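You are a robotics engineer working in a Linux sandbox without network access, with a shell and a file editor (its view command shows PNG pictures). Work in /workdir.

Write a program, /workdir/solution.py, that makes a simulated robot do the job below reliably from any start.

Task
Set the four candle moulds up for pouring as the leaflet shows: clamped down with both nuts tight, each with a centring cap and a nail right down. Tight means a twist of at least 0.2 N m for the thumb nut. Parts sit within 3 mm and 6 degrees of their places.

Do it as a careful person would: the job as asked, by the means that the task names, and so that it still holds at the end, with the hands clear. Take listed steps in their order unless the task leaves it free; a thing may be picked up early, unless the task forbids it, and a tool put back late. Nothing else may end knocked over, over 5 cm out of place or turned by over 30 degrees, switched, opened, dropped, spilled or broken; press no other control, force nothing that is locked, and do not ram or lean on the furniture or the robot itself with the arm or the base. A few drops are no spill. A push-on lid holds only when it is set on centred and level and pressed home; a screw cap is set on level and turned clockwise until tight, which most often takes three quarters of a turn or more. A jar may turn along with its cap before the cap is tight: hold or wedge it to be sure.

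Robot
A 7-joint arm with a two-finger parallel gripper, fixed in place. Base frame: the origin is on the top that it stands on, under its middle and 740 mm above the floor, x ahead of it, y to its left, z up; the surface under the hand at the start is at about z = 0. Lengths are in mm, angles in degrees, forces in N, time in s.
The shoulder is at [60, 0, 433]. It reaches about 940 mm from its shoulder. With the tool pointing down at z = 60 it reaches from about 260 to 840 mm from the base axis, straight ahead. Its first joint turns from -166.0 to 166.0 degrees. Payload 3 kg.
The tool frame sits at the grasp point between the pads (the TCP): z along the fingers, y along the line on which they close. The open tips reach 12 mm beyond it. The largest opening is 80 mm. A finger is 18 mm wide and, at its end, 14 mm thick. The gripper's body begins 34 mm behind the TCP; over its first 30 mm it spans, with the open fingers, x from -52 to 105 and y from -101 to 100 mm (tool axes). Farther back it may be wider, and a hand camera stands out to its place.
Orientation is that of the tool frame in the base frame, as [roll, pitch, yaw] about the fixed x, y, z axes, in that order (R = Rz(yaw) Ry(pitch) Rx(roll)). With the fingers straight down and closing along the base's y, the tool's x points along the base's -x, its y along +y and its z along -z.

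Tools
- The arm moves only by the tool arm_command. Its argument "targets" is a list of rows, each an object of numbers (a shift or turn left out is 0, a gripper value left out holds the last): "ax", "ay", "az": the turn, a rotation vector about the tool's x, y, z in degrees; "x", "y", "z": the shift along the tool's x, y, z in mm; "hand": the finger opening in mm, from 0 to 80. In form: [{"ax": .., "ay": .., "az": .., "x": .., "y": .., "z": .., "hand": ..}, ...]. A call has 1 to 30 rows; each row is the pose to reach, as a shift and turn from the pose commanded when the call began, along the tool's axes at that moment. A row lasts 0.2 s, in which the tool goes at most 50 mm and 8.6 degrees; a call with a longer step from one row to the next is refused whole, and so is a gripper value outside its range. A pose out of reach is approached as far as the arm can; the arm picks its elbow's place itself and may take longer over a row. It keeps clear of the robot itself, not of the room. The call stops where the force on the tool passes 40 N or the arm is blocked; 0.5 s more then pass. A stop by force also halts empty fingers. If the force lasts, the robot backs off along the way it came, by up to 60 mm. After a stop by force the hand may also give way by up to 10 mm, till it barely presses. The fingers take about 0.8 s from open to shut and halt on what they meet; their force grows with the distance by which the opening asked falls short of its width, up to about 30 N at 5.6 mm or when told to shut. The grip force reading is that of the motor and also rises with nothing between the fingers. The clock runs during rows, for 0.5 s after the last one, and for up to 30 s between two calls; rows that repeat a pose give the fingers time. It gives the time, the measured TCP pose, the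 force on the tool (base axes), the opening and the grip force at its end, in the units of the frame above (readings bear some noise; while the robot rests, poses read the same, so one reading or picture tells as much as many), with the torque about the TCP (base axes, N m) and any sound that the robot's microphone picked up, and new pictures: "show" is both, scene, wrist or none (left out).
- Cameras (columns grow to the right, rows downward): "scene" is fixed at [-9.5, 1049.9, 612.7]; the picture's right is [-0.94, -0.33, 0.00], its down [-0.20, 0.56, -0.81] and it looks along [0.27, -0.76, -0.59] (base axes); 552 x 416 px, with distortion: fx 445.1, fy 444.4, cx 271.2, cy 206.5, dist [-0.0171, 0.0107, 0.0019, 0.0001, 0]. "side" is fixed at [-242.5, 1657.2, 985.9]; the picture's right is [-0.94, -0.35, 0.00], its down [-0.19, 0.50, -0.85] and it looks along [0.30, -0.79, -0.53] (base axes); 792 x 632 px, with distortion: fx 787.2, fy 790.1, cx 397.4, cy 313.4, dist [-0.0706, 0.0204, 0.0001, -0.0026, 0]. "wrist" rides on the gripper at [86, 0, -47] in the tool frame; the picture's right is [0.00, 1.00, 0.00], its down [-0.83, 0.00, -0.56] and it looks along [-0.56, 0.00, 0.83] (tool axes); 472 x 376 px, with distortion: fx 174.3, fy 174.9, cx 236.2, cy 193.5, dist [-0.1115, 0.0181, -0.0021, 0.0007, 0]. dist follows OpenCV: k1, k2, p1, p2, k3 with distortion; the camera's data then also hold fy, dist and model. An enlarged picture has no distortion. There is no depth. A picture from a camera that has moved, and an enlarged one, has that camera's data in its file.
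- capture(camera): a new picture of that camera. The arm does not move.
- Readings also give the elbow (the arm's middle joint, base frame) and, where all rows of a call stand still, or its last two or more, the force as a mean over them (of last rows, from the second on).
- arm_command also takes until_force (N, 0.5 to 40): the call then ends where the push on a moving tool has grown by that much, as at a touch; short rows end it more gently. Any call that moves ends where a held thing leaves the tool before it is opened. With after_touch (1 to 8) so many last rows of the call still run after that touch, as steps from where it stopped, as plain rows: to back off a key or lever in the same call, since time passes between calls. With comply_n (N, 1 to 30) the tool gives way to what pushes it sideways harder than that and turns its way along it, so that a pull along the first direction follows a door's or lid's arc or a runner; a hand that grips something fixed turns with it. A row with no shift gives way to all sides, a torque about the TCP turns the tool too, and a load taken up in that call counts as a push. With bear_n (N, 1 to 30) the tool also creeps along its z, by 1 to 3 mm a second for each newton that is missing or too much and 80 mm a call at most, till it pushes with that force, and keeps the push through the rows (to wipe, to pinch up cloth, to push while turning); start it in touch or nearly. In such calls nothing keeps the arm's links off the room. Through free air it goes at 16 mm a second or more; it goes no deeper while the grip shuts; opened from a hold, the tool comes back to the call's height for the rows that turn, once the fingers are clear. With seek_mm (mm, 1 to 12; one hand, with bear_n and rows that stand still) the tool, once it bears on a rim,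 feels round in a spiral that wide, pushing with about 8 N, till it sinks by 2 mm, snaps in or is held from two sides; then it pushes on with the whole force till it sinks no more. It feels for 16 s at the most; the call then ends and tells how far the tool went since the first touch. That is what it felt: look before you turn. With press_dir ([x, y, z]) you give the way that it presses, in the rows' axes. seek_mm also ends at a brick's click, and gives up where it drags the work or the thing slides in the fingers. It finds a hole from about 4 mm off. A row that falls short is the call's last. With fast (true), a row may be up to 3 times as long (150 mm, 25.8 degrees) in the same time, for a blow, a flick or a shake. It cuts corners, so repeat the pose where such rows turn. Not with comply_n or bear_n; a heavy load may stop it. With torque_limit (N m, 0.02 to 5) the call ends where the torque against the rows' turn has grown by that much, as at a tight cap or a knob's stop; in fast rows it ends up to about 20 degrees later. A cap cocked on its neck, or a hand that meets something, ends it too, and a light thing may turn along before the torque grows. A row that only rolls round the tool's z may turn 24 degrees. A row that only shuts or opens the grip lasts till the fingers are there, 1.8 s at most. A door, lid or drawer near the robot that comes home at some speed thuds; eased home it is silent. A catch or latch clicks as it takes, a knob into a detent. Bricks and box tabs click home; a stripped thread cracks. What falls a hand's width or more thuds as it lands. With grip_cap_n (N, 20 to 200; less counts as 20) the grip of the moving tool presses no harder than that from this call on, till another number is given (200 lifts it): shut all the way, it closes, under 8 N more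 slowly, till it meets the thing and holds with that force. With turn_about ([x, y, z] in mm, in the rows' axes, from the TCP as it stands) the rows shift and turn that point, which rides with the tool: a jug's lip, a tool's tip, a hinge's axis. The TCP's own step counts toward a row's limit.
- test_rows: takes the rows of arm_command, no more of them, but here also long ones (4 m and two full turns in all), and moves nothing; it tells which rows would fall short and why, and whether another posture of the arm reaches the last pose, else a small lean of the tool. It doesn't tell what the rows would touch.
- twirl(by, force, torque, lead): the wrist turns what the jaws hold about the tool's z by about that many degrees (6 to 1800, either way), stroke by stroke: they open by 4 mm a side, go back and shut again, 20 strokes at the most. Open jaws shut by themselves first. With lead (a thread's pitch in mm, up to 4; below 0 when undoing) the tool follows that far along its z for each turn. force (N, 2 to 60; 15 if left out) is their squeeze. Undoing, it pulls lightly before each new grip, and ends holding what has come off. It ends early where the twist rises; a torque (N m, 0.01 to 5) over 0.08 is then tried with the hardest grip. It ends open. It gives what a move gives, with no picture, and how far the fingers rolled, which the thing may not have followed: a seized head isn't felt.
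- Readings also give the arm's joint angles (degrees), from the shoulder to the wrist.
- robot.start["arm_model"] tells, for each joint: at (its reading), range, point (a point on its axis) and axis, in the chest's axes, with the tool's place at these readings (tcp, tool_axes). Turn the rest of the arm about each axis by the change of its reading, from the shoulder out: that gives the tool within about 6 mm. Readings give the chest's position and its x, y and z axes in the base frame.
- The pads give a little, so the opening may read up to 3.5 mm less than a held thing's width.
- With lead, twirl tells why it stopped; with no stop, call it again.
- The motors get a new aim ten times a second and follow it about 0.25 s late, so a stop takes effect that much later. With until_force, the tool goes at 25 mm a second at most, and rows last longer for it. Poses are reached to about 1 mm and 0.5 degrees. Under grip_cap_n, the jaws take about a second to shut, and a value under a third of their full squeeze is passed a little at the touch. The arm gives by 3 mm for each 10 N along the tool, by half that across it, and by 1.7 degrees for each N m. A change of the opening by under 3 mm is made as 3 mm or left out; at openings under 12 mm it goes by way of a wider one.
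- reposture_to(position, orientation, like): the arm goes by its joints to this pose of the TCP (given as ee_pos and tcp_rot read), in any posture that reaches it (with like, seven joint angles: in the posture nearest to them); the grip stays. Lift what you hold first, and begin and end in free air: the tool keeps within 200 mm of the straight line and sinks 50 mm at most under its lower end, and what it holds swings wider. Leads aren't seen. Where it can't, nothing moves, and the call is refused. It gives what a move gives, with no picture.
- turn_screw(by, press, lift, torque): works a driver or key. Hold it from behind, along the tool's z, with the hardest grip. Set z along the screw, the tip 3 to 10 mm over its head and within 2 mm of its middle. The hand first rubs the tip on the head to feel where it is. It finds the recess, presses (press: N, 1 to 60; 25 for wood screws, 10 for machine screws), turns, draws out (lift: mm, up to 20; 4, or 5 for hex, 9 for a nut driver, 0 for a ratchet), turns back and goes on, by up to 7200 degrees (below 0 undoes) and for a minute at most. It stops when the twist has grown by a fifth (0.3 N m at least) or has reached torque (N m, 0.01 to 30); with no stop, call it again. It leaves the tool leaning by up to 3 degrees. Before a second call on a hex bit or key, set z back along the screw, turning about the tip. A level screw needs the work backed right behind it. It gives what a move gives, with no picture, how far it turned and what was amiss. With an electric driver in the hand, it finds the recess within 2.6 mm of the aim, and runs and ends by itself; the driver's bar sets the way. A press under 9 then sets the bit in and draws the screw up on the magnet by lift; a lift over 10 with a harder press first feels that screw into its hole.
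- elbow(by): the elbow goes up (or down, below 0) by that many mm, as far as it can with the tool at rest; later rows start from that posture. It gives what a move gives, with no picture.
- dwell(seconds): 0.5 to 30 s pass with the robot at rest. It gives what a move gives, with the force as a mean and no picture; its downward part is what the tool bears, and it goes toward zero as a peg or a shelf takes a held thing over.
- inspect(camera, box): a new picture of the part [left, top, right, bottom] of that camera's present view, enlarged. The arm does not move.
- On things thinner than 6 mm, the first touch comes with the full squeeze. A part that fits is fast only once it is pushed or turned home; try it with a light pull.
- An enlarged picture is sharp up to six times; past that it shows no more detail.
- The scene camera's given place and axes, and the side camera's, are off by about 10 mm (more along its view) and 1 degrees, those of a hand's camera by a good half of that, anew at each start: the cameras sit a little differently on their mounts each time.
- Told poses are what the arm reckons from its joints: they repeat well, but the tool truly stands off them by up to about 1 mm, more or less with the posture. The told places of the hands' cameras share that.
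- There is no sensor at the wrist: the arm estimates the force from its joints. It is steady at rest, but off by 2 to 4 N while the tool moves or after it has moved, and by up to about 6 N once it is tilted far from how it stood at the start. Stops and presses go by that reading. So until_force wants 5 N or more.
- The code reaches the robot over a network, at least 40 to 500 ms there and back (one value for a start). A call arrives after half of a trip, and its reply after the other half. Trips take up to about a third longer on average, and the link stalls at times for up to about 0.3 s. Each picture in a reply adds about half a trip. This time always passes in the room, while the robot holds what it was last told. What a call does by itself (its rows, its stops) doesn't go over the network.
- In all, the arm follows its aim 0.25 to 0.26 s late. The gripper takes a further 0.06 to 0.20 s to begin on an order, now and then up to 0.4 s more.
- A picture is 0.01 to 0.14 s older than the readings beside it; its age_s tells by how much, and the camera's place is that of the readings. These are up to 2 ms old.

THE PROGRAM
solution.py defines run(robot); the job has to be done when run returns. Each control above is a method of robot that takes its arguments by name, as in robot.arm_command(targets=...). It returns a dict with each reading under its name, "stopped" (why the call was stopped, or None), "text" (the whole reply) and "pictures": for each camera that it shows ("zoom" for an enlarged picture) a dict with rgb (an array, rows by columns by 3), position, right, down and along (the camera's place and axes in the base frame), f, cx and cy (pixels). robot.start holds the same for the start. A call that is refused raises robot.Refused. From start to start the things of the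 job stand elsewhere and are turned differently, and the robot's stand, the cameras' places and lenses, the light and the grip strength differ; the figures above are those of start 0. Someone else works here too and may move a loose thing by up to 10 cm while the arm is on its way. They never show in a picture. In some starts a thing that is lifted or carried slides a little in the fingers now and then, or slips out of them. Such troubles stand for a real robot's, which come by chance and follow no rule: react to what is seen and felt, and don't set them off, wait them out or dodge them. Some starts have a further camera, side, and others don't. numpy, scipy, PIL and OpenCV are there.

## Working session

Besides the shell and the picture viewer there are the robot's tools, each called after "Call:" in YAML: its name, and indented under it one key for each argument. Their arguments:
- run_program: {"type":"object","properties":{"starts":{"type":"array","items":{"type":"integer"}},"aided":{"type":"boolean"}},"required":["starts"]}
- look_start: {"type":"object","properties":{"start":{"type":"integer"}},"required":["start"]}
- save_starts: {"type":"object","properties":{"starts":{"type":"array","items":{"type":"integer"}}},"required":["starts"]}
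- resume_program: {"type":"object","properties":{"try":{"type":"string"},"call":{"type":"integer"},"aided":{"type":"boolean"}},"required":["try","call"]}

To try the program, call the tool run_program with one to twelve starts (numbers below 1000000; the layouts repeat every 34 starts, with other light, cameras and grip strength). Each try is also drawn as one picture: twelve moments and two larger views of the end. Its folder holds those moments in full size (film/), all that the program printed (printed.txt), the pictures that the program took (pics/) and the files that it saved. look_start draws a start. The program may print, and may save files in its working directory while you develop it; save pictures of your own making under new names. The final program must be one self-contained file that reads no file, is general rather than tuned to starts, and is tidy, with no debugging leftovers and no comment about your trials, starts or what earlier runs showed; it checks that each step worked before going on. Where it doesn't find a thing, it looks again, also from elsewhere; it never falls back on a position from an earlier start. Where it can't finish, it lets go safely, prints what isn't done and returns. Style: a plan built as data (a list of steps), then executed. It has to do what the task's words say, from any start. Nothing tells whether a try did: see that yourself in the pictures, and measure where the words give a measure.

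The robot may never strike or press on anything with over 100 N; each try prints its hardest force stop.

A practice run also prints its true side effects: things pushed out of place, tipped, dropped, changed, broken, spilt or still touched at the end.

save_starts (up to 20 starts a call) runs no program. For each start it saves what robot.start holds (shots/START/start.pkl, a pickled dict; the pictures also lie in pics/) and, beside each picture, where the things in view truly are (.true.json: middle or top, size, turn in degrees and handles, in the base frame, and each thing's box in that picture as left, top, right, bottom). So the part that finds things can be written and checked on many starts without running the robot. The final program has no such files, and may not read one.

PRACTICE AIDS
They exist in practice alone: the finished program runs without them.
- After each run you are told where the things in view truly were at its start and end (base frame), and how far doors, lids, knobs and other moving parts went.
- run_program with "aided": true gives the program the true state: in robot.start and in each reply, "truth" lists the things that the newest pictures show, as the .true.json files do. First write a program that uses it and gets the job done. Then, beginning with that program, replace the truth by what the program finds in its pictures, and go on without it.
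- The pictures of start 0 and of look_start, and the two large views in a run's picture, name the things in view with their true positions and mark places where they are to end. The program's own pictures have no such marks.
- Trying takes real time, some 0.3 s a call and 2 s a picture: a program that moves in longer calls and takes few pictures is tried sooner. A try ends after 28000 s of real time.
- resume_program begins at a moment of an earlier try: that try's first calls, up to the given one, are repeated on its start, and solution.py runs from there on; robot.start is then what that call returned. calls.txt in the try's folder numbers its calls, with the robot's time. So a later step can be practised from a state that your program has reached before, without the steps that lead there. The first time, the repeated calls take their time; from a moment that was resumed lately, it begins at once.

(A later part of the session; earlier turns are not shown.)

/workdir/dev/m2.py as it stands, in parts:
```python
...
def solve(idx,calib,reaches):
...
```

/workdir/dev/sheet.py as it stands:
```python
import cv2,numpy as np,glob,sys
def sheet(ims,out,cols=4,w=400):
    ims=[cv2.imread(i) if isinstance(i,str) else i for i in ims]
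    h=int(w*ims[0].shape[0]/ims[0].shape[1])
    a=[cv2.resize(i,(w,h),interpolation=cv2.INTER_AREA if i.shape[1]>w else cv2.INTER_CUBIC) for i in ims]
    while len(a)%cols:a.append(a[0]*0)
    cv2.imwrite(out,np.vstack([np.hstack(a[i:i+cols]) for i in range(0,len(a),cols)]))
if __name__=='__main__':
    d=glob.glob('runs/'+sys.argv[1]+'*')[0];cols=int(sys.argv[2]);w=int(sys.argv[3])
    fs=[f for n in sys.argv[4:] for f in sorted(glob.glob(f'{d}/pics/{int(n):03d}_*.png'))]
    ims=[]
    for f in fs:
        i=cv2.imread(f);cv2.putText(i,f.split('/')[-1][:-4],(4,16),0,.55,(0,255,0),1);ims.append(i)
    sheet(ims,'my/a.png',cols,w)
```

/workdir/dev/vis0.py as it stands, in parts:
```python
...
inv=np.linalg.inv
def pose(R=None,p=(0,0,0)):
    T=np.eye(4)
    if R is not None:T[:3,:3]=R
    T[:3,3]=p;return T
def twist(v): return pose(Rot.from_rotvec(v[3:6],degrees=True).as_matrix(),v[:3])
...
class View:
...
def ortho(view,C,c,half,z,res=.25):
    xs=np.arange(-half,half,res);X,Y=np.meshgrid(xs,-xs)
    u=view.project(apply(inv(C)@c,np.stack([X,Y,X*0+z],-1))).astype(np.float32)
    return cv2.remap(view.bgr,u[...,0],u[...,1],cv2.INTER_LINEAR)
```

View /workdir/my/a.png

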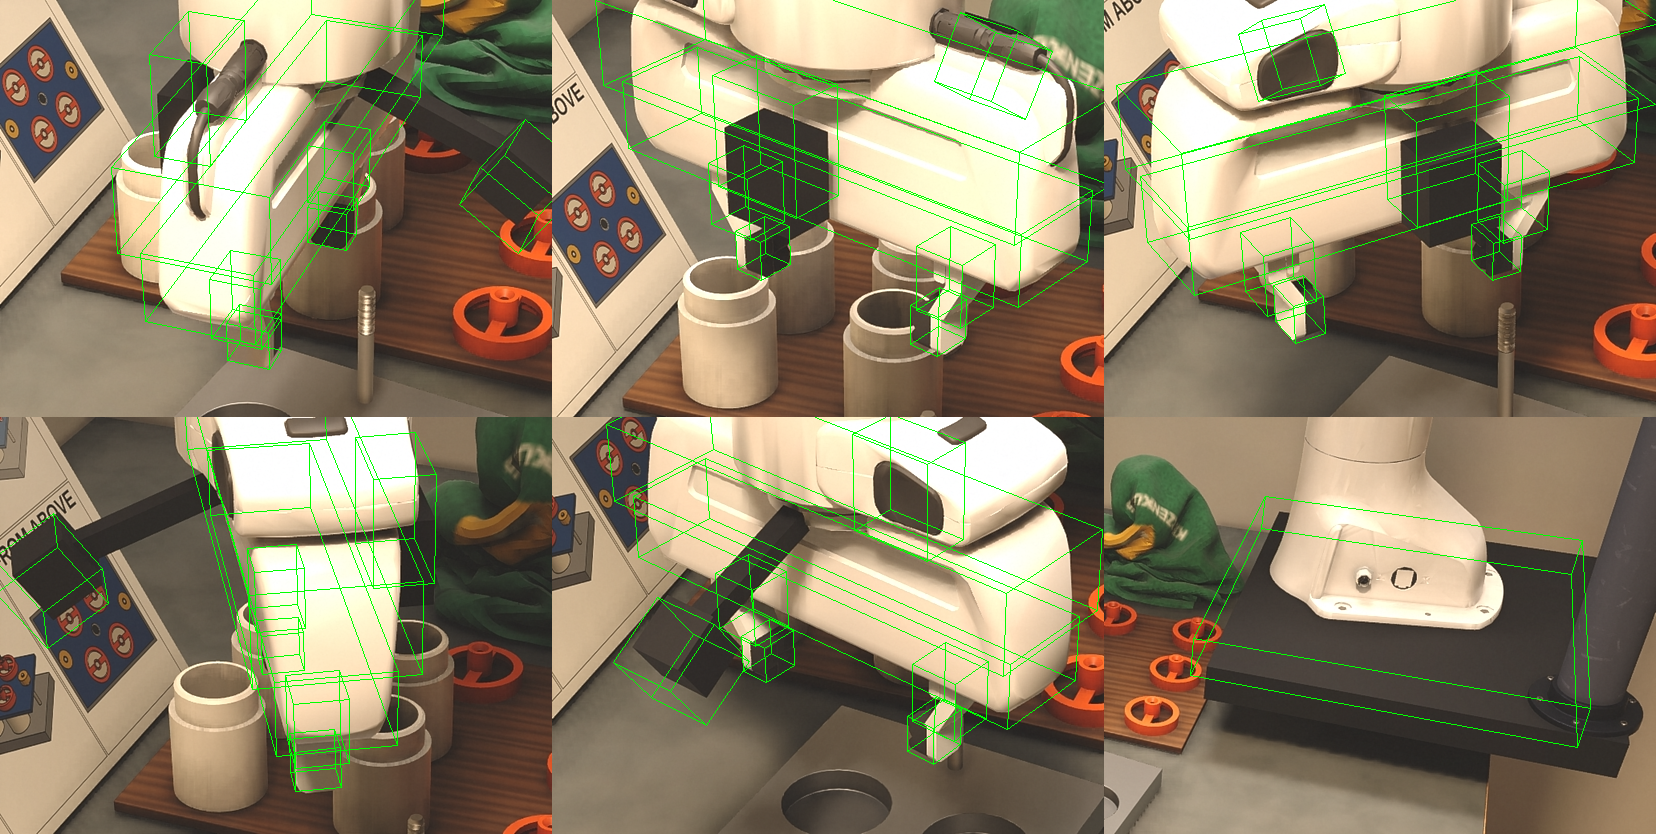

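```bash
cd /workdir && cat > dev/kin0.py <<'EOF'
from vis0 import *
SHOULDER=np.array([60.,0,433])
LIM=np.array([[-164.0, 164.0], [-99.0, 99.0], [-164.0, 164.0], [6.0, 174.0], [-164.0, 164.0], [-33.0, 179.0], [-209.0, 119.0]])
def rz(a):c,s=np.cos(np.radians(a)),np.sin(np.radians(a));return pose([[c,-s,0],[s,c,0],[0,0,1]])
def ry(a):c,s=np.cos(np.radians(a)),np.sin(np.radians(a));return pose([[c,0,s],[0,1,0],[-s,0,c]])
def sh(x,y,z):return pose(None,(x,y,z))
def fk(q):
    T=sh(*SHOULDER);F=[]
    for k,(o,r) in enumerate((((0,0,0),rz),((0,0,0),ry),((0,0,316),rz),((82.5,0,0),ry),((-82.5,0,384),rz),((0,0,0),ry),((-88,0,0),rz))):
        T=T@sh(*o)@r(q[k]);F.append(T)
    T=T@sh(0,0,207.1)
    ax=np.array([f[:3,1 if k%2 else 2] for k,f in enumerate(F)]);pt=np.array([f[:3,3] for f in F])
    return T,np.vstack([np.cross(ax,T[:3,3]-pt).T*np.pi/180,ax.T])
def track(q,T1,n=40):
    q=np.array(q,float);T0=fk(q)[0];D=inv(T0)@T1;v=np.r_[D[:3,3],Rot.from_matrix(D[:3,:3]).as_rotvec(degrees=True)]
    for k in list(range(1,n+1))+[n]*3:
        G=T0@twist(v*k/n);T,J=fk(q)
        q+=np.linalg.pinv(J)@np.r_[G[:3,3]-T[:3,3],Rot.from_matrix(G[:3,:3]@T[:3,:3].T).as_rotvec(degrees=True)]
    return q
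if __name__=='__main__':
    import re
    Q=[[26.8, -0.5, 1.1, 133.1, 0.0, 47.4, 27.8]]+[eval(re.findall(r'\[[^\]]*\]',l)[3]) for l in open('runs/004_start0/printed.txt') if l.startswith('go ')]
    print(fk(Q[0])[0])
    for a,b in zip(Q,Q[1:]): print(fk(b)[0][:3,3],np.array(b),track(a,fk(b)[0])-b)
EOF
python3 dev/kin0.py
```

```text
[[ -1.    -0.     0.   507.41]
 [ -0.     1.    -0.   236.87]
 [ -0.    -0.    -1.   343.41]
 [  0.     0.     0.     1.  ]]
[256.59 368.03 250.31] [ 41.6  -2.5  20.6 153.1   1.6  29.2  60.7] [ 0.97  0.02 -0.98  0.   -0.09 -0.    0.07]
[246.53 367.98 149.93] [ 45.8  16.2  13.6 152.  -17.3  12.8  75.7] [ 0.7  -0.06 -0.56  0.04  0.69 -0.06 -0.51]
[253.59 357.86 199.66] [ 24.2   6.6  35.1 154.7 -11.1  20.3  -0.7] [-0.12  0.01  0.11 -0.   -0.05  0.    0.03]
[264.29 361.81 150.29] [ 20.   20.1  32.7 149.5 -39.9  17.2 -50.7] [-0.08  0.02  0.06 -0.01 -0.07  0.02  0.05]
[265.66 372.34 199.37] [  -5.6   17.7   60.4  149.4  -37.2   26.5 -122.2] [ 0.15 -0.09 -0.12  0.02  0.17 -0.06 -0.12]
[259.86 377.21 129.81] [   5.4   33.1   45.8  143.3  -63.6   26.1 -143.1] [-0.04  0.02  0.04 -0.   -0.04  0.03  0.02]
[257.05 367.07 249.63] [ -45.1    8.2  104.3  152.8  -16.2   30.2 -106.4] [ 0.26  0.13 -0.3  -0.01 -0.27  0.04  0.19]
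[256.8  367.55 249.72] [-56.7   4.8 117.1 153.   -8.7  29.5 -21.9] [-0.88 -0.13  0.93  0.01  0.31 -0.02 -0.22]
[381.48 580.22 171.04] [-86.8 -48.1 143.5  98.2  37.6  46.6 -51.2] [ 0.04 -0.02 -0.05 -0.    0.05  0.02 -0.03]
[450.69 620.53 169.54] [ -96.   -59.8  143.    76.3   38.4   56.8 -140.5] [-10.97   5.38  16.44   1.25 -17.23  -4.7    7.66]
[200.69 645.06 140.07] [-60.6 -59.  131.5  96.5  55.1  51.2 -42.2] [-0.67  0.67  0.96  0.11 -1.08 -0.63  0.44]
[269.15 686.43 140.02] [ -79.8  -60.   144.2   80.9   39.7   52.  -127.1] [ 0.2  -0.13 -0.3  -0.03  0.33  0.12 -0.14]
[273.12 648.34 150.52] [-68.1 -61.3 130.2  90.7  54.5  55.  -46.4] [-0.53  0.57  0.84  0.09 -0.93 -0.52  0.35]
[342.79 688.51 149.81] [ -86.8  -64.5  141.8   71.5   41.6   57.6 -131.2] [-0.52  0.39  0.91  0.08 -0.99 -0.35  0.36]
[326.97 179.28 160.32] [ -68.8  -17.3  118.8  163.3   62.9   17.  -130.7] [ 1.75 -1.19 -1.37 -0.26  1.78  1.12 -1.17]
[366.52 178.67 159.73] [ -86.3  -16.7  128.8  159.    51.4   16.7 -186.8] [-0.25  0.1   0.2   0.03 -0.24 -0.1   0.17]
[231.7  182.31 160.44] [ -35.9  -10.6  104.7  173.8   71.3   10.8 -122. ] [ -5.1    5.02   2.32   1.63 -10.25  -4.73   7.14]
[271.54 181.54 159.68] [ -54.   -12.3  113.7  169.9   65.9   12.3 -185.5] [-6.72  3.47  4.92  1.11 -7.22 -3.27  5.03]
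[301.44  73.8  153.63] [ -99.2   -6.2  135.9  173.6   66.6    4.8 -209.7] [ 22.55  -6.27 -19.53  -1.76  10.97   6.72  -7.39]
```

```bash
cd /workdir && mkdir -p src && cat > src/s0_head.py <<'EOF'
"""Sets four candle moulds up for pouring, in the order that the leaflet shows.

The parts are found by fitting their edges to the wrist camera's pictures. Each is gripped in a way
that the arm can reach and that clears the things around, measured again in the hand, lowered by
touch and checked. Lengths are in mm, angles in degrees, forces in N.
"""
import itertools

import cv2
import numpy as np
from numpy.linalg import inv, norm
from scipy.optimize import least_squares
from scipy.spatial.transform import Rotation


class Setback(Exception):
    """An attempt failed in a way that a fresh look and another try may mend."""
EOF
cat > src/s1_geometry.py <<'EOF'
# ---------------------------------------------------------------------------------------- geometry

UP = np.array([0.0, 0.0, 1.0])


def pose(rotation, position):
    T = np.eye(4)
    T[:3, :3], T[:3, 3] = rotation, position
    return T


def motion(v):
    """The transform (or a stack of them) for a shift and a rotation vector, six numbers in all."""
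    v = np.asarray(v, float)
    T = np.tile(np.eye(4), v.shape[:-1] + (1, 1))
    T[..., :3, :3] = Rotation.from_rotvec(v[..., 3:], degrees=True).as_matrix()
    T[..., :3, 3] = v[..., :3]
    return T


def motion_of(T):
    return np.r_[T[:3, 3], Rotation.from_matrix(T[:3, :3]).as_rotvec(degrees=True)]


def at(x=0.0, y=0.0, z=0.0, yaw=0.0):
    return motion([x, y, z, 0, 0, yaw])


def pitched(angle):
    return motion([0, 0, 0, 0, angle, 0])


def raised(T, by):
    return at(z=by) @ T


def apply(T, points):
    return np.asarray(points, float) @ T[:3, :3].T + T[:3, 3]


def unit(v):
    return v / np.maximum(norm(v, axis=-1, keepdims=True), 1e-12)


def wrapped(angle, period=360):
    return (angle + period / 2) % period - period / 2


def heading(v):
    return np.degrees(np.arctan2(v[1], v[0]))


def yaw_of(T):
    return heading(T[:3, 0])


def tilt_of(T):
    return np.degrees(np.arccos(np.clip(T[2, 2], -1, 1)))


def grid(*axes):
    return np.stack(np.meshgrid(*axes, indexing="ij"), -1).reshape(-1, len(axes)).astype(float)


def spread(half, step):
    """Evenly spaced values from -half to half, zero among them, at most a step apart."""
    return np.linspace(-half, half, 2 * int(np.ceil(half / step)) + 1)


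class Prism:
    """An upright cylinder (size: radius) or block (size: half sides) with holes (x, y, radius)."""

    def __init__(self, z0, z1, size, centre=(0, 0), holes=()):
        self.z0, self.z1, self.size, self.holes = z0, z1, size, list(holes)
        self.centre = np.array(centre, float)
        self.round = np.isscalar(size)

    def distance(self, points):
        x, y, z = points.T
        dx, dy = x - self.centre[0], y - self.centre[1]
        if self.round:
            d = np.hypot(dx, dy) - self.size
        else:
            d = np.maximum(abs(dx) - self.size[0], abs(dy) - self.size[1])
        for hx, hy, radius in self.holes:
            d = np.maximum(d, radius - np.hypot(x - hx, y - hy))
        return np.maximum(d, np.maximum(self.z0 - z, z - self.z1))

    def crossed(self, points, rays, length):
        """How much material lies on each of these rays."""
        def slab(k, low, high):
            a, b = (low - points[:, k]) / rays[:, k], (high - points[:, k]) / rays[:, k]
            return np.minimum(a, b), np.maximum(a, b)

        def disc(centre, radius):
            q = points[:, :2] - centre
            a, b = (rays[:, :2] ** 2).sum(1), (q * rays[:, :2]).sum(1)
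            root = np.sqrt(np.maximum(b * b - a * ((q * q).sum(1) - radius ** 2), 0))
            return (-b - root) / a, (-b + root) / a

        if self.round:
            spans = [disc(self.centre, self.size)]
        else:
            spans = [slab(k, c - h, c + h) for k, (c, h) in enumerate(zip(self.centre, self.size))]
        enter, leave = 0, length
        for a, b in spans + [slab(2, self.z0, self.z1)]:
            enter, leave = np.maximum(enter, a), np.minimum(leave, b)
        inside = np.maximum(leave - enter, 0)
        for x, y, radius in self.holes if inside.any() else ():
            a, b = disc((x, y), radius)
            inside -= np.maximum(np.minimum(leave, b) - np.maximum(enter, a), 0)
        return inside

    def outline(self, step, least=16):
        """Points and directions along the edges of the cross-section."""
        points, tangents = [], []
        for x, y, radius in self.holes + ([(*self.centre, self.size)] if self.round else []):
            n = max(least, int(2 * np.pi * radius / step))
            a = (np.arange(n) + 0.5) * 2 * np.pi / n
            points.append(np.c_[x + radius * np.cos(a), y + radius * np.sin(a)])
            tangents.append(np.c_[-np.sin(a), np.cos(a)])
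        if not self.round:
            corners = self.centre + np.array([[1, 1], [-1, 1], [-1, -1], [1, -1]]) * self.size
            for a, b in zip(corners, np.roll(corners, -1, 0)):
                n = max(2, int(norm(b - a) / step))
                points.append(a + np.outer((np.arange(n) + 0.5) / n, b - a))
                tangents.append(np.tile(unit(b - a), (n, 1)))
        return np.vstack(points), np.vstack(tangents)

    def skin(self, step):
        """Points all over the sides and the top."""
        rim = self.outline(step, least=6)[0]
        levels = np.linspace(self.z0, self.z1, int((self.z1 - self.z0) / (2 * step)) + 2)
        hx, hy = np.broadcast_to(self.size, 2)
        top = grid(self.centre[0] + spread(hx, 2 * step), self.centre[1] + spread(hy, 2 * step),
                   [self.z1])
        sides = [np.c_[rim, np.full(len(rim), z)] for z in levels]
        return np.vstack(sides + [top[self.distance(top) < 0.01]])


class Shape:
    """A solid made of prisms, with points a step apart along its sharp outer edges."""

    def __init__(self, step, *prisms):
        self.step, self.prisms = step, prisms
        points, tangents = [], []
        for prism in prisms:
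            rim, along = prism.outline(step)
            for z in (prism.z0, prism.z1):
                points.append(np.c_[rim, np.full(len(rim), z)])
                tangents.append(np.c_[along, np.zeros(len(rim))])
        points, tangents = np.vstack(points), np.vstack(tangents)
        across = np.cross(tangents, UP)
        filled = sum(self.distance(points + 0.05 * (a * across + b * UP)) < 0
                     for a in (-1, 1) for b in (-1, 1))
        self.points, self.tangents = points[filled == 1], tangents[filled == 1]
        self.skin = np.vstack([prism.skin(max(step, 4)) for prism in prisms])
        self.middle = UP * (self.skin[:, 2].min() + self.skin[:, 2].max()) / 2
        self.radius = norm(self.skin - self.middle, axis=1).max()

    def distance(self, points):
        return np.min([prism.distance(points) for prism in self.prisms], 0)

    def hides(self, points, eye):
        length = norm(eye - points, axis=1)
        rays = unit(eye - points + 1e-6)
        hidden = norm(np.cross(self.middle - points, rays), axis=1) < self.radius + 1
        if hidden.any():
            near = points[hidden], rays[hidden], length[hidden]
            hidden[hidden] = sum(prism.crossed(*near) for prism in self.prisms) > 0.2
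        return hidden

    def edges(self, eye):
        """The sharp edges, and the outlines that the round sides have from this eye."""
        points, tangents = [self.points], [self.tangents]
        for prism in self.prisms:
            to_eye = eye[:2] - prism.centre
            n = int((prism.z1 - prism.z0) / self.step)
            if prism.round and n and norm(to_eye) > 1.1 * prism.size:
                levels = prism.z0 + (np.arange(n) + 0.5) / n * (prism.z1 - prism.z0)
                for side in (-1, 1):
                    a = np.radians(heading(to_eye)) + side * np.arccos(prism.size / norm(to_eye))
                    foot = prism.centre + prism.size * np.array([np.cos(a), np.sin(a)])
                    points.append(np.c_[np.tile(foot, (n, 1)), levels])
                    tangents.append(np.tile(UP, (n, 1)))
        return np.vstack(points), np.vstack(tangents)


class Body:
    """A shape at a pose in the base frame."""

    def __init__(self, shape, T):
        self.shape, self.T = shape, T

    @property
    def middle(self):
        return apply(self.T, self.shape.middle)

    @property
    def skin(self):
        return apply(self.T, self.shape.skin)

    def moved(self, change):
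        return Body(self.shape, change @ self.T)
EOF
cat > dev/m4.py <<'EOF'
from vis0 import *
from sheet import sheet
V=lambda n:View(glob.glob(f'runs/004_start0/pics/{n:03d}_*.png')[0])
E=twist([3.87,-.43+.56,.75-.83,.07,-.44,.22])
ims=[]
for n,c,z in((2,at(274,620.5,0,-90),9),(37,at(274,620.5,0,-90),9),(2,at(295,97,0,-91.4),9)):
    v=V(n);im=ortho(v,v.told@E,c,200,z,.8)
    for k in range(0,500,25):
        im[k,::3]=(0,255,0) if k%125 else (0,0,255);im[::3,k]=(0,255,0) if k%125 else (0,0,255)
    ims.append(im)
sheet(ims,'my/a.png',3,500)
EOF
python3 dev/m4.py
```

```text
(no output)
```

View /workdir/my/a.png

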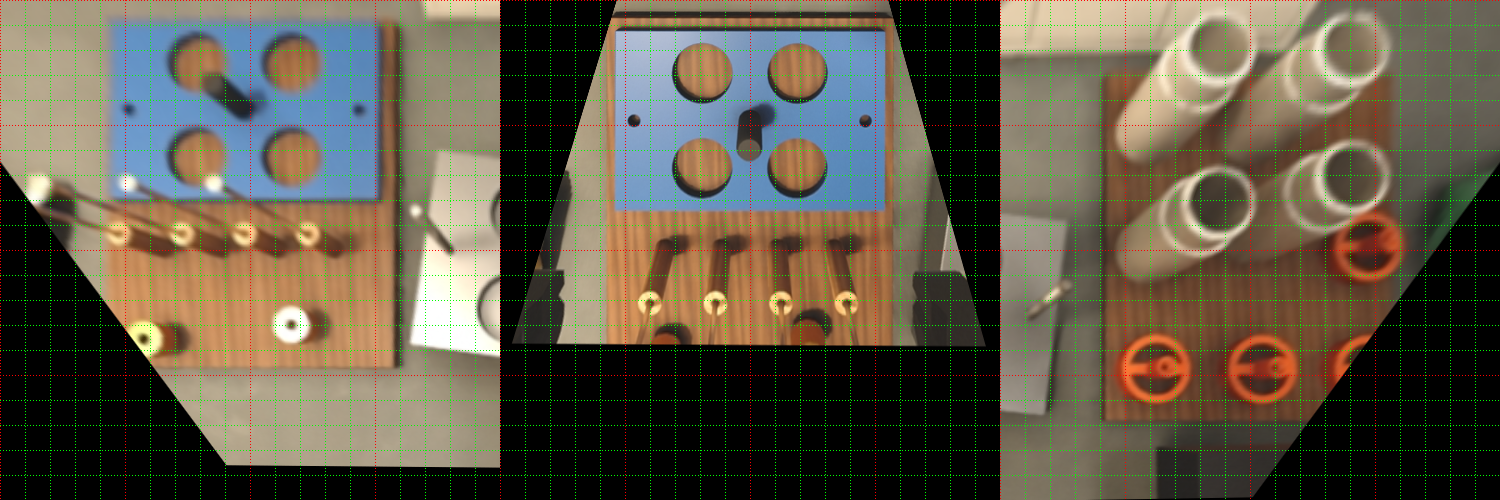

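```bash
cd /workdir && cat > src/s2_shapes.py <<'EOF'
# ------------------------------------------------------------------------------- the things' shapes

RECESSES = [(x, y) for x in (-37, 37) for y in (-37, 37)]
STUDS = [(-90, 0), (90, 0)]
SLEEVES = [(x, -46) for x in (-67.5, -22.5, 22.5, 67.5)]
BOARD_TOP = 9


def tube(z0, z1, radius, bore, centre=(0, 0)):
    return Prism(z0, z1, radius, centre, [(*centre, bore)])


def block(xs, ys, zs):
    return Prism(*zs, (np.ptp(xs) / 2, np.ptp(ys) / 2), (np.mean(xs), np.mean(ys)))


PLATE = Shape(4, Prism(0, 11, (110, 75)),
              Prism(11, 21, (110, 75), holes=[(*c, 26.75) for c in RECESSES]),
              *[Prism(21, 85, 3.8, c) for c in STUDS], *[Prism(85, 86, 3, c) for c in STUDS])
MOULD = Shape(3, Prism(0, 1.4, 24.6), tube(1.4, 52, 26, 18.9), tube(52, 66.5, 22.5, 18.9),
              tube(66.5, 68, 21, 18.9))
CLAMP = Shape(4, Prism(0, 6, (105, 70), holes=[(*c, 23.5) for c in RECESSES]
                       + [(*c, 4.9) for c in STUDS]), Prism(6, 31, 8.9), Prism(31, 32, 7.7))
NUT = Shape(1.5, tube(0, 5, 8, 4.3), tube(5, 16, 13.3, 4.3))
CAP = Shape(2.5, tube(0, 7, 26, 23), tube(7, 11, 26, 20.5),
            Prism(7, 10.2, (21, 3.8), holes=[(0, 0, 4)]), tube(7, 20, 7.5, 2.2),
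            tube(20, 23, 7.5, 5.2))
NAIL = Shape(3, Prism(0, 98.5, 1.95), Prism(98.5, 100, 4.3))
BOARD = Shape(6, Prism(0, BOARD_TOP, (115, 140)))
RACK = Shape(4, *BOARD.prisms, *[tube(BOARD_TOP, 39, 9, 2.6, c) for c in SLEEVES])
STAND = Shape(6, block((-200, 148), (-136, 214), (64, 100)))


def gripper(opening):
    """The fingers and the hand's body in the tool frame."""
    inner = opening / 2
    fingers = [block((-half, half), (side * (inner + a), side * (inner + b)), zs)
               for side in (-1, 1) for half, a, b, zs in
               ((9, 0, 14.5, (-6, 12)), (10.5, 5, 22, (-16, -6)), (10.5, 5, 26.5, (-34, -16)))]
    return fingers + [block((-20, 20), (-101, 101), (-50, -34)),
                      block((-25, 25), (-102, 102), (-75, -50)),
                      block((-32, 32), (-104, 104), (-120, -75))]


HAND_FITTINGS = [block((-52, -20), (-21, 21), (-92, -47)), block((78, 108), (-17, 17), (-60, -43)),
                 block((78, 120), (-17, 17), (-88, -55)), block((25, 90), (-8, 8), (-112, -70))]
EOF
cat > src/s3_vision.py <<'EOF'
# ------------------------------------------------------------------------------------------ vision

DIRECTIONS = 16


class Camera:
    """A lens, and how far the camera truly sits off its told place."""

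    def __init__(self, picture):
        self.matrix = np.array([[picture["f"], 0, picture["cx"] - 0.5],
                                [0, picture.get("fy", picture["f"]), picture["cy"] - 0.5],
                                [0, 0, 1]])
        self.distortion = np.array(picture.get("dist", np.zeros(5)), float)
        self.size = np.array(picture["rgb"].shape[1::-1])
        self.error = np.eye(4)

    def box_round(self, points):
        """The part of the picture that holds these points, given in the camera's frame."""
        slopes = points[:, :2] / np.maximum(points[:, 2:], 1)
        slopes *= np.minimum(1, 2 / np.maximum(norm(slopes, axis=1, keepdims=True), 1e-9))
        pixels = cv2.projectPoints(np.c_[slopes, np.ones(len(slopes))], np.zeros(3), np.zeros(3),
                                   self.matrix, self.distortion)[0][:, 0]
        low, high = np.clip([pixels.min(0), pixels.max(0)], 0, self.size)
        size = np.maximum(high - low, self.size / 6)
        low = np.clip((low + high - size) / 2, 0, self.size - size)
        return [int(v) for v in np.r_[low, low + size]]


def told_pose(picture):
    axes = np.array([picture["right"], picture["down"], picture["along"]]).T
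    return pose(Rotation.from_matrix(axes).as_matrix(), picture["position"])


class View:
    """A picture without distortion, with the bodies (the hand) that stood in front of the lens."""

    def __init__(self, picture, camera, screens=()):
        lens = Camera(picture)
        self.rgb = np.ascontiguousarray(picture["rgb"], np.uint8)
        if lens.distortion.any():
            self.rgb = cv2.undistort(self.rgb, lens.matrix, lens.distortion)
        self.f, self.centre, self.size = lens.matrix.diagonal()[:2], lens.matrix[:2, 2], lens.size
        self.told, self.camera, self.screens = told_pose(picture), camera, list(screens)
        self.smooth = cv2.GaussianBlur(self.rgb.astype(np.float32), (0, 0), 0.8)

    @property
    def T(self):
        return self.told @ self.camera.error

    @cached_property
    def edge_distance(self):
        """For each direction and pixel, how far the nearest edge of that direction is."""
        tones = 32 * np.sqrt(self.smooth + 30)
        gx, gy = (cv2.Scharr(tones, cv2.CV_32F, *order) for order in ((1, 0), (0, 1)))
        xx, xy, yy = (gx * gx).mean(2), (gx * gy).mean(2), (gy * gy).mean(2)
        across, strength = np.arctan2(2 * xy, xx - yy) / 2, np.sqrt(xx + yy)
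        least = max(50, 4 * np.percentile(strength, 25))
        edges = cv2.Canny((strength * np.cos(across)).astype(np.int16),
                          (strength * np.sin(across)).astype(np.int16), least, 1.6 * least,
                          L2gradient=True) > 0
        sector = (across / np.pi + 0.5) * DIRECTIONS
        masks = [edges & (abs(wrapped(sector - k, DIRECTIONS)) < 1.4) for k in range(DIRECTIONS)]
        return np.array([np.minimum(cv2.distanceTransform(np.uint8(~m), cv2.DIST_L2, 3), 999)
                         for m in masks])

    def project(self, points):
        """Pixels of these points, and the pixels per mm there."""
        T = self.T
        q = (points - T[:3, 3]) @ T[:3, :3]
        depth = np.maximum(q[..., 2], 1e-3)
        return self.f * q[..., :2] / depth[..., None] + self.centre, self.f[0] / depth

    def shows(self, pixels, margin=3):
        return ((pixels >= margin) & (pixels < self.size - 1 - margin)).all(-1)

    def on_level(self, pixels, z):
        """Where the rays of these pixels meet the level z."""
        T = self.T
        rays = np.c_[(pixels - self.centre) / self.f, np.ones(len(pixels))] @ T[:3, :3].T
        return T[:3, 3] + rays * (z - T[2, 3]) / np.minimum(rays[:, 2:], -1e-3)

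    def slopes(self, points, tangents):
        return unit(self.project(points + 0.1 * tangents)[0] - self.project(points)[0])

    def edges_of(self, group, others=(), most=None):
        """The points and directions of the group's edges that can be seen in this view."""
        eye = self.T[:3, 3]
        points, tangents = [], []
        for body in group:
            p, t = body.shape.edges(apply(inv(body.T), eye))
            points.append(apply(body.T, p))
            tangents.append(t @ body.T[:3, :3].T)
        points, tangents = np.vstack(points), np.vstack(tangents)
        keep = np.flatnonzero(self.shows(self.project(points)[0]))
        if most:
            keep = keep[::max(1, len(points) // most)]
        for body in [*group, *self.screens, *others]:
            local = inv(body.T)
            keep = keep[~body.shape.hides(apply(local, points[keep]), apply(local, eye))]
        return points[keep], tangents[keep]

    def agreement(self, points, tangents, slack):
        """For each point, from 0 to 1, whether an edge of its direction lies within slack mm."""
        pixels, scale = self.project(points)
        slope = self.slopes(points, tangents)
        k = np.rint(np.arctan2(slope[..., 1], slope[..., 0]) / np.pi * DIRECTIONS).astype(int)
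        column, row = np.moveaxis(np.rint(np.clip(pixels, 0, self.size - 1)).astype(int), -1, 0)
        gap = self.edge_distance[k % DIRECTIONS, row, column] / (1.8 + slack * scale)
        return np.maximum(1 - gap * gap, 0) * self.shows(pixels)

    def snap(self, points, tangents, reach):
        """The picture's edges within reach mm of these: the points, pixels, normals and scales."""
        pixels, scale = self.project(points)
        normals = self.slopes(points, tangents)[:, ::-1] * [1, -1]
        reach = np.minimum(1.5 + reach * scale, 30)
        steps = spread(np.ceil(reach.max()) + 1, 0.5)
        lines = (pixels[:, None] + normals[:, None] * steps[:, None]).astype(np.float32)
        profile = cv2.remap(self.smooth, lines, None, cv2.INTER_CUBIC,
                            borderMode=cv2.BORDER_REPLICATE)
        slope, steps = norm(profile[:, 2:] - profile[:, :-2], axis=2), steps[2:-2]
        a, b, c = slope[:, :-2], slope[:, 1:-1], slope[:, 2:]
        nearness = np.maximum(1 - (steps / (1.2 * reach[:, None])) ** 2, 0)
        merit = ((b >= a) & (b > c) & (b > 4)) * np.sqrt(b) * nearness
        best = np.arange(len(points)), merit.argmax(1)
        a, b, c, found = a[best], b[best], c[best], merit[best] > 0
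        offset = steps[best[1]] + 0.25 * (a - c) / np.minimum(a - 2 * b + c, -1e-6)
        pixels = pixels + normals * offset[:, None]
        return points[found], pixels[found], normals[found], scale[found]


def ratings(views, group, changes, slack, others=(), most=None):
    """For each of these changes of the group's pose, the share of its edges that are seen there."""
    total, count = np.zeros(len(changes)), 0
    turns = changes[:, :3, :3].transpose(0, 2, 1)
    for view in views:
        points, tangents = view.edges_of(group, others, most)
        if len(points):
            moved = points @ turns + changes[:, None, :3, 3]
            total += view.agreement(moved, tangents @ turns, slack).sum(1)
            count += len(points)
    return total / (count + 6)


def support(views, group, others=()):
    return ratings(views, group, np.eye(4)[None], 0.2, others)[0]


def refine(views, group, frame, play, reach, others=()):
    """The change of the group's pose that lays its edges on the pictures'.

    play tells how far it is likely to be off along and about the frame's axes; 0 holds it fixed.
    """
    play, x = np.asarray(play, float), np.zeros(6)
    reaches = np.geomspace(max(reach, 0.3), 0.3, 4 + int(reach))
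    for reach in [*reaches, 0.25]:
        change = frame @ motion(x * play) @ inv(frame)
        origin, axes = (change @ frame)[:3, 3], frame[:3, :3]
        rows, misses = [np.zeros((0, 6))], [np.zeros(0)]
        for view in views:
            points, tangents = view.edges_of([body.moved(change) for body in group], others)
            if len(points):
                points, pixels, normals, scale = view.snap(points, tangents, reach)
                normals = normals / (0.4 + 0.35 * reach * scale[:, None])
                here = view.project(points)[0]
                shifts = [*axes.T, *(np.radians(np.cross(a, points - origin)) for a in axes.T)]
                rows.append(np.transpose([((view.project(points + 0.01 * s)[0] - here)
                                           * normals).sum(1) for s in shifts]) * 100 * play)
                misses.append(((pixels - here) * normals).sum(1))
        rows, misses, step = np.vstack(rows), np.concatenate(misses), np.zeros(6)
        trust = 30 / max(len(misses), 30)
        for _ in range(6):
            weighted = rows.T * trust / (1 + (misses - rows @ step) ** 2)
            step = np.linalg.solve(weighted @ rows + np.eye(6), weighted @ misses - x)
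        x += step
    return frame @ motion(x * play) @ inv(frame)


def locate(views, group, frame, spans, play, others=(), step=1.5):
    """Searches within spans (along and about the frame's axes); gives the change and its support."""
    size = max(norm(body.middle - frame[:3, 3]) + 0.7 * body.shape.radius for body in group)
    steps = [step] * 3 + [np.degrees(step / size)] * 3
    offsets = grid(*[spread(span, s) for span, s in zip(spans, steps)])
    changes = frame @ motion(offsets) @ inv(frame)
    rated = ratings(views, group, changes, 0.7 * step, others, most=250)
    results = []
    while len(results) < 3 and rated.max() >= 0:
        k = rated.argmax()
        start = changes[k]
        rated[(abs(offsets - offsets[k]) / steps).max(1) < 1.1] = -1
        moved = [body.moved(start) for body in group]
        change = refine(views, moved, start @ frame, play, step, others) @ start
        results.append((change, support(views, [body.moved(change) for body in group], others)))
    return max(results, key=lambda result: result[1])


def calibrate(camera, views, plate, others):
    """Fits the camera's error and the plate's place together, from views of it from all sides."""
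    for reach in (6, 5, 4, 3, 2, 1.5, 1, 0.6, 0.4, 0.3):
        seen = [(view, view.edges_of([plate], others)) for view in views]
        matches = [(view, view.snap(*edges, reach)) for view, edges in seen if len(edges[0])]
        error, T = camera.error, plate.T

        def misses(x):
            camera.error, plate.T = error @ motion(x[:6]), T @ at(x[6], x[7], 0, x[8])
            change = plate.T @ inv(T)
            return np.concatenate(
                [((view.project(apply(change, points))[0] - pixels) * normals).sum(1)
                 / (0.3 + 0.3 * reach * scale) for view, (points, pixels, normals, scale) in matches]
                + [motion_of(camera.error) / [10, 10, 10, 1.5, 1.5, 1.5]])

        misses(least_squares(misses, np.zeros(9), loss="cauchy", max_nfev=12).x)
EOF
sed -i 's/^import itertools/import itertools\nfrom functools import cached_property/' src/s0_head.py
cat > src/s4_kinematics.py <<'EOF'
# -------------------------------------------------------------------------------------- kinematics

SHOULDER = np.array([60.0, 0.0, 433.0])
UPPER_ARM, ELBOW_OFFSET, FOREARM, WRIST_OFFSET, TOOL_LENGTH = 316, 82.5, 384, 88, 207.1
LINKS = [SHOULDER, (0, 0, 0), (0, 0, UPPER_ARM), (ELBOW_OFFSET, 0, 0), (-ELBOW_OFFSET, 0, FOREARM),
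         (0, 0, 0), (-WRIST_OFFSET, 0, 0)]
LIMITS = np.array([[-164, -99, -164, 6, -164, -33, -209], [164, 99, 164, 174, 164, 179, 119]])

# Balls that cover the arm from the elbow on: joint frame (7 is the tool's), x, y, z, radius.
ARM_BALLS = np.array([(2, 0, 0, -80, 62), (3, 0, -55, 0, 60), (3, 0, 55, 0, 60),
                      (4, 0, 0, -300, 60), (4, 0, 0, -220, 60), (4, 0, 55, -150, 45),
                      (4, 0, 80, -80, 35), (4, 0, 70, 0, 55), (5, 0, 0, 0, 52),
                      (6, 0, 0, -35, 48), (6, 0, 0, 20, 48), (6, 0, 0, 70, 46),
                      (6, 60, 0, 82, 32)], float)
HAND_BALLS = np.array([(7, 0, y, z, 30) for y in (-78, -39, 0, 39, 78) for z in (-58, -92)]
                      + [(7, 98, 0, -65, 26), (7, -34, 0, -68, 27)], float)
# Upright parts of the robot itself (its column, its foot, its mast): x, y, top, radius.
COLUMNS = np.array([(60, 0, 330, 66), (60, 0, 140, 74), (-20, 0, 160, 78), (-165, 165, 2000, 45)])


def frames_of(joints):
    """For each row of joint angles, the frames of the seven joints and of the tool."""
    q = np.radians(np.atleast_2d(joints))
    T, frames = np.eye(4), []
    for k, link in enumerate(LINKS):
        i, j = (2, 0) if k % 2 else (0, 1)
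        turn = np.tile(pose(np.eye(3), link), (len(q), 1, 1))
        turn[:, i, i] = turn[:, j, j] = np.cos(q[:, k])
        turn[:, j, i], turn[:, i, j] = np.sin(q[:, k]), -np.sin(q[:, k])
        T = T @ turn
        frames.append(T)
    return np.stack(frames + [T @ pose(np.eye(3), TOOL_LENGTH * UP)], 1)


def room_to_limits(joints):
    return np.minimum(joints - LIMITS[0], LIMITS[1] - joints)


def postures(T):
    """Joint angles that put the tool at T, for every other degree of the last joint."""
    def dot(a, b):
        return (a * b).sum(-1, keepdims=True)

    def angle(a, b, about):
        return np.arctan2(dot(np.cross(a, b), about), dot(a, b))

    x, y, z, position = T[:3].T
    j7, wrist_side, shoulder_side = grid(np.radians(np.arange(*LIMITS[:, 6], 2)),
                                         (-1, 1), (-1, 1)).T[..., None]
    back = np.cos(j7) * x - np.sin(j7) * y
    wrist = position - TOOL_LENGTH * z + WRIST_OFFSET * back - SHOULDER
    span, wrist = norm(wrist, axis=1, keepdims=True), unit(wrist)
    upper, fore = np.hypot([UPPER_ARM, FOREARM], ELBOW_OFFSET)
    upper_kink, fore_kink = np.arctan2(ELBOW_OFFSET, [UPPER_ARM, FOREARM])
    with np.errstate(invalid="ignore"):
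        j4 = (np.pi + upper_kink + fore_kink
              - np.arccos((upper ** 2 + fore ** 2 - span ** 2) / (2 * upper * fore)))
        slant = fore_kink + np.arccos((fore ** 2 + span ** 2 - upper ** 2) / (2 * fore * span))
        a, b = dot(wrist, z), -dot(wrist, back)
        j6 = np.arctan2(b, a) + wrist_side * np.arccos(np.cos(slant) / np.hypot(a, b))
        axis5 = np.cos(j6) * z - np.sin(j6) * back
        axis4 = unit(np.cross(wrist, axis5))
        axis3 = np.cos(j4) * axis5 - np.sin(j4) * np.cross(axis4, axis5)
        j1 = np.arctan2(shoulder_side * axis3[:, 1:2], shoulder_side * axis3[:, :1])
        j2 = shoulder_side * np.arccos(axis3[:, 2:])
        j3 = angle(np.c_[-np.sin(j1), np.cos(j1), 0 * j1], axis4, axis3)
        j5 = angle(axis4, np.cross(z, back), axis5)
        joints = np.degrees(np.c_[j1, j2, j3, j4, j5, wrapped(j6, 2 * np.pi), j7])
        return joints[(room_to_limits(joints) > 1).all(1)]


def follow(joints, start, goal):
    """The postures that these become as the tool goes straight from start to goal."""
    way = motion_of(inv(start) @ goal)
    n = 1 + int(max(norm(way[:3]) / 15, norm(way[3:]) / 8))
    joints = np.array(joints, float, ndmin=2)
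    for share in [*np.arange(1, n + 1) / n, 1, 1]:
        aim, frames = start @ motion(share * way), frames_of(joints)
        tool = frames[:, 7]
        axes = np.stack([frames[:, k, :3, 1 if k % 2 else 2] for k in range(7)], 1)
        levers = tool[:, None, :3, 3] - frames[:, :7, :3, 3]
        jacobian = np.concatenate([np.radians(np.cross(axes, levers)), axes], 2)
        turn = Rotation.from_matrix(aim[:3, :3] @ tool[:, :3, :3].transpose(0, 2, 1))
        miss = np.c_[aim[:3, 3] - tool[:, :3, 3], turn.as_rotvec(degrees=True)]
        square = jacobian.transpose(0, 2, 1) @ jacobian + 1e-3 * np.eye(6)
        joints = joints + (jacobian @ np.linalg.solve(square, miss[..., None]))[..., 0]
    return joints


def ball_centres(frames, balls):
    local = np.c_[balls[:, 1:4], np.ones(len(balls))]
    return np.einsum("nbij,bj->nbi", frames[:, balls[:, 0].astype(int), :3], local)


def self_clearance(frames):
    """How far the forearm, wrist and hand stay from the rest of the robot."""
    balls = np.vstack([ARM_BALLS, HAND_BALLS])
    centres, radii = ball_centres(frames, balls), balls[:, 4]
    gaps = [np.hypot(norm(centres[..., :2] - (x, y), axis=2), np.maximum(centres[..., 2] - top, 0))
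            - radius for x, y, top, radius in COLUMNS]
    shoulder = np.array([(0, 0, 62, 0, 62), (0, 0, 0, 0, 62), (0, 0, -62, 0, 62),
                         (0, 0, -45, -65, 62), (1, 0, 45, 65, 62)], float)
    for centre, radius in zip(ball_centres(frames, shoulder).transpose(1, 0, 2), shoulder[:, 4]):
        gaps.append(norm(centres - centre[:, None], axis=2) - radius)
    return (np.min(gaps, 0) - radii).min(1)
EOF
cat > dev/build.py <<'EOF'
import glob,sys
def text(extra=(),files=None):
    return '\n\n'.join(open(f).read() for f in (files or sorted(glob.glob('/workdir/src/s*.py')))+list(extra))
if __name__=='__main__':
    open('/workdir/dev/lib.py','w').write(text())
    open('/workdir/solution.py','w').write(text(sys.argv[1:]))
EOF
python3 dev/build.py; cd dev; python3 -c "
from lib import *
np.set_printoptions(precision=1,suppress=True,linewidth=200)
import time
q=[-5.6,17.7,60.4,149.4,-37.2,26.5,-122.2];T=frames_of(q)[0,7];t=time.time();Q=postures(T);print(time.time()-t,len(Q),abs(frames_of(Q)[:,7]-T).max(),Q[abs(Q-q).sum(1).argmin()])
D=np.diag([1.,-1,-1,1])
for x,y,z in ((220,0,26),(220,0,60),(200,0,26),(200,0,60),(237,80,85),(237,80,105),(237,80,135),(262,68,105),(208,137,100),(228,113,105)):
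  for yaw in (0,):
    Q=postures(at(x,y,z,yaw+heading((x-60,y)))@D)
    if len(Q):
        c=self_clearance(frames_of(Q));m=room_to_limits(Q).min(1);k=np.minimum(c,m*3).argmax();print(x,y,z,len(Q),Q[k],round(c[k]),m[k].round())
    else: print(x,y,z,'none')
"
```

```text
0.0006549358367919922 90 3.410605131648481e-13 [  -4.6   17.1   59.6  149.5  -36.1   26.1 -123. ]
220 0 26 188 [ -49.3   43.1   19.5  160.  -147.3   25.   -65. ] 25 14.0
220 0 60 148 [ -54.8   35.3   23.8  164.8 -141.8   22.2  -71. ] 25 9.0
200 0 26 168 [-71.7 -64.7 148.4 169.4 145.1  55.8 115. ] 5 4.0
200 0 60 128 [ 131.8  -34.2 -160.6  165.9 -149.2   21.4  -61. ] 5 3.0
237 80 85 145 [   2.6   26.     6.6  158.9 -148.6    5.6  -47. ] 53 15.0
237 80 105 126 [   8.1   21.1    2.3  160.3 -149.     1.6  -45. ] 53 14.0
237 80 135 86 [ 27.   14.4   9.3 161.8 150.6  -4.7  41. ] 53 12.0
262 68 105 136 [   7.2   22.    -1.2  157.3 -147.5   -0.9  -45. ] 53 16.0
208 137 100 131 [  27.2   22.6    2.1  158.7 -148.6    1.6  -45. ] 53 15.0
228 113 105 128 [  19.8   21.5    0.8  159.  -148.4    0.6  -45. ] 53 15.0
```

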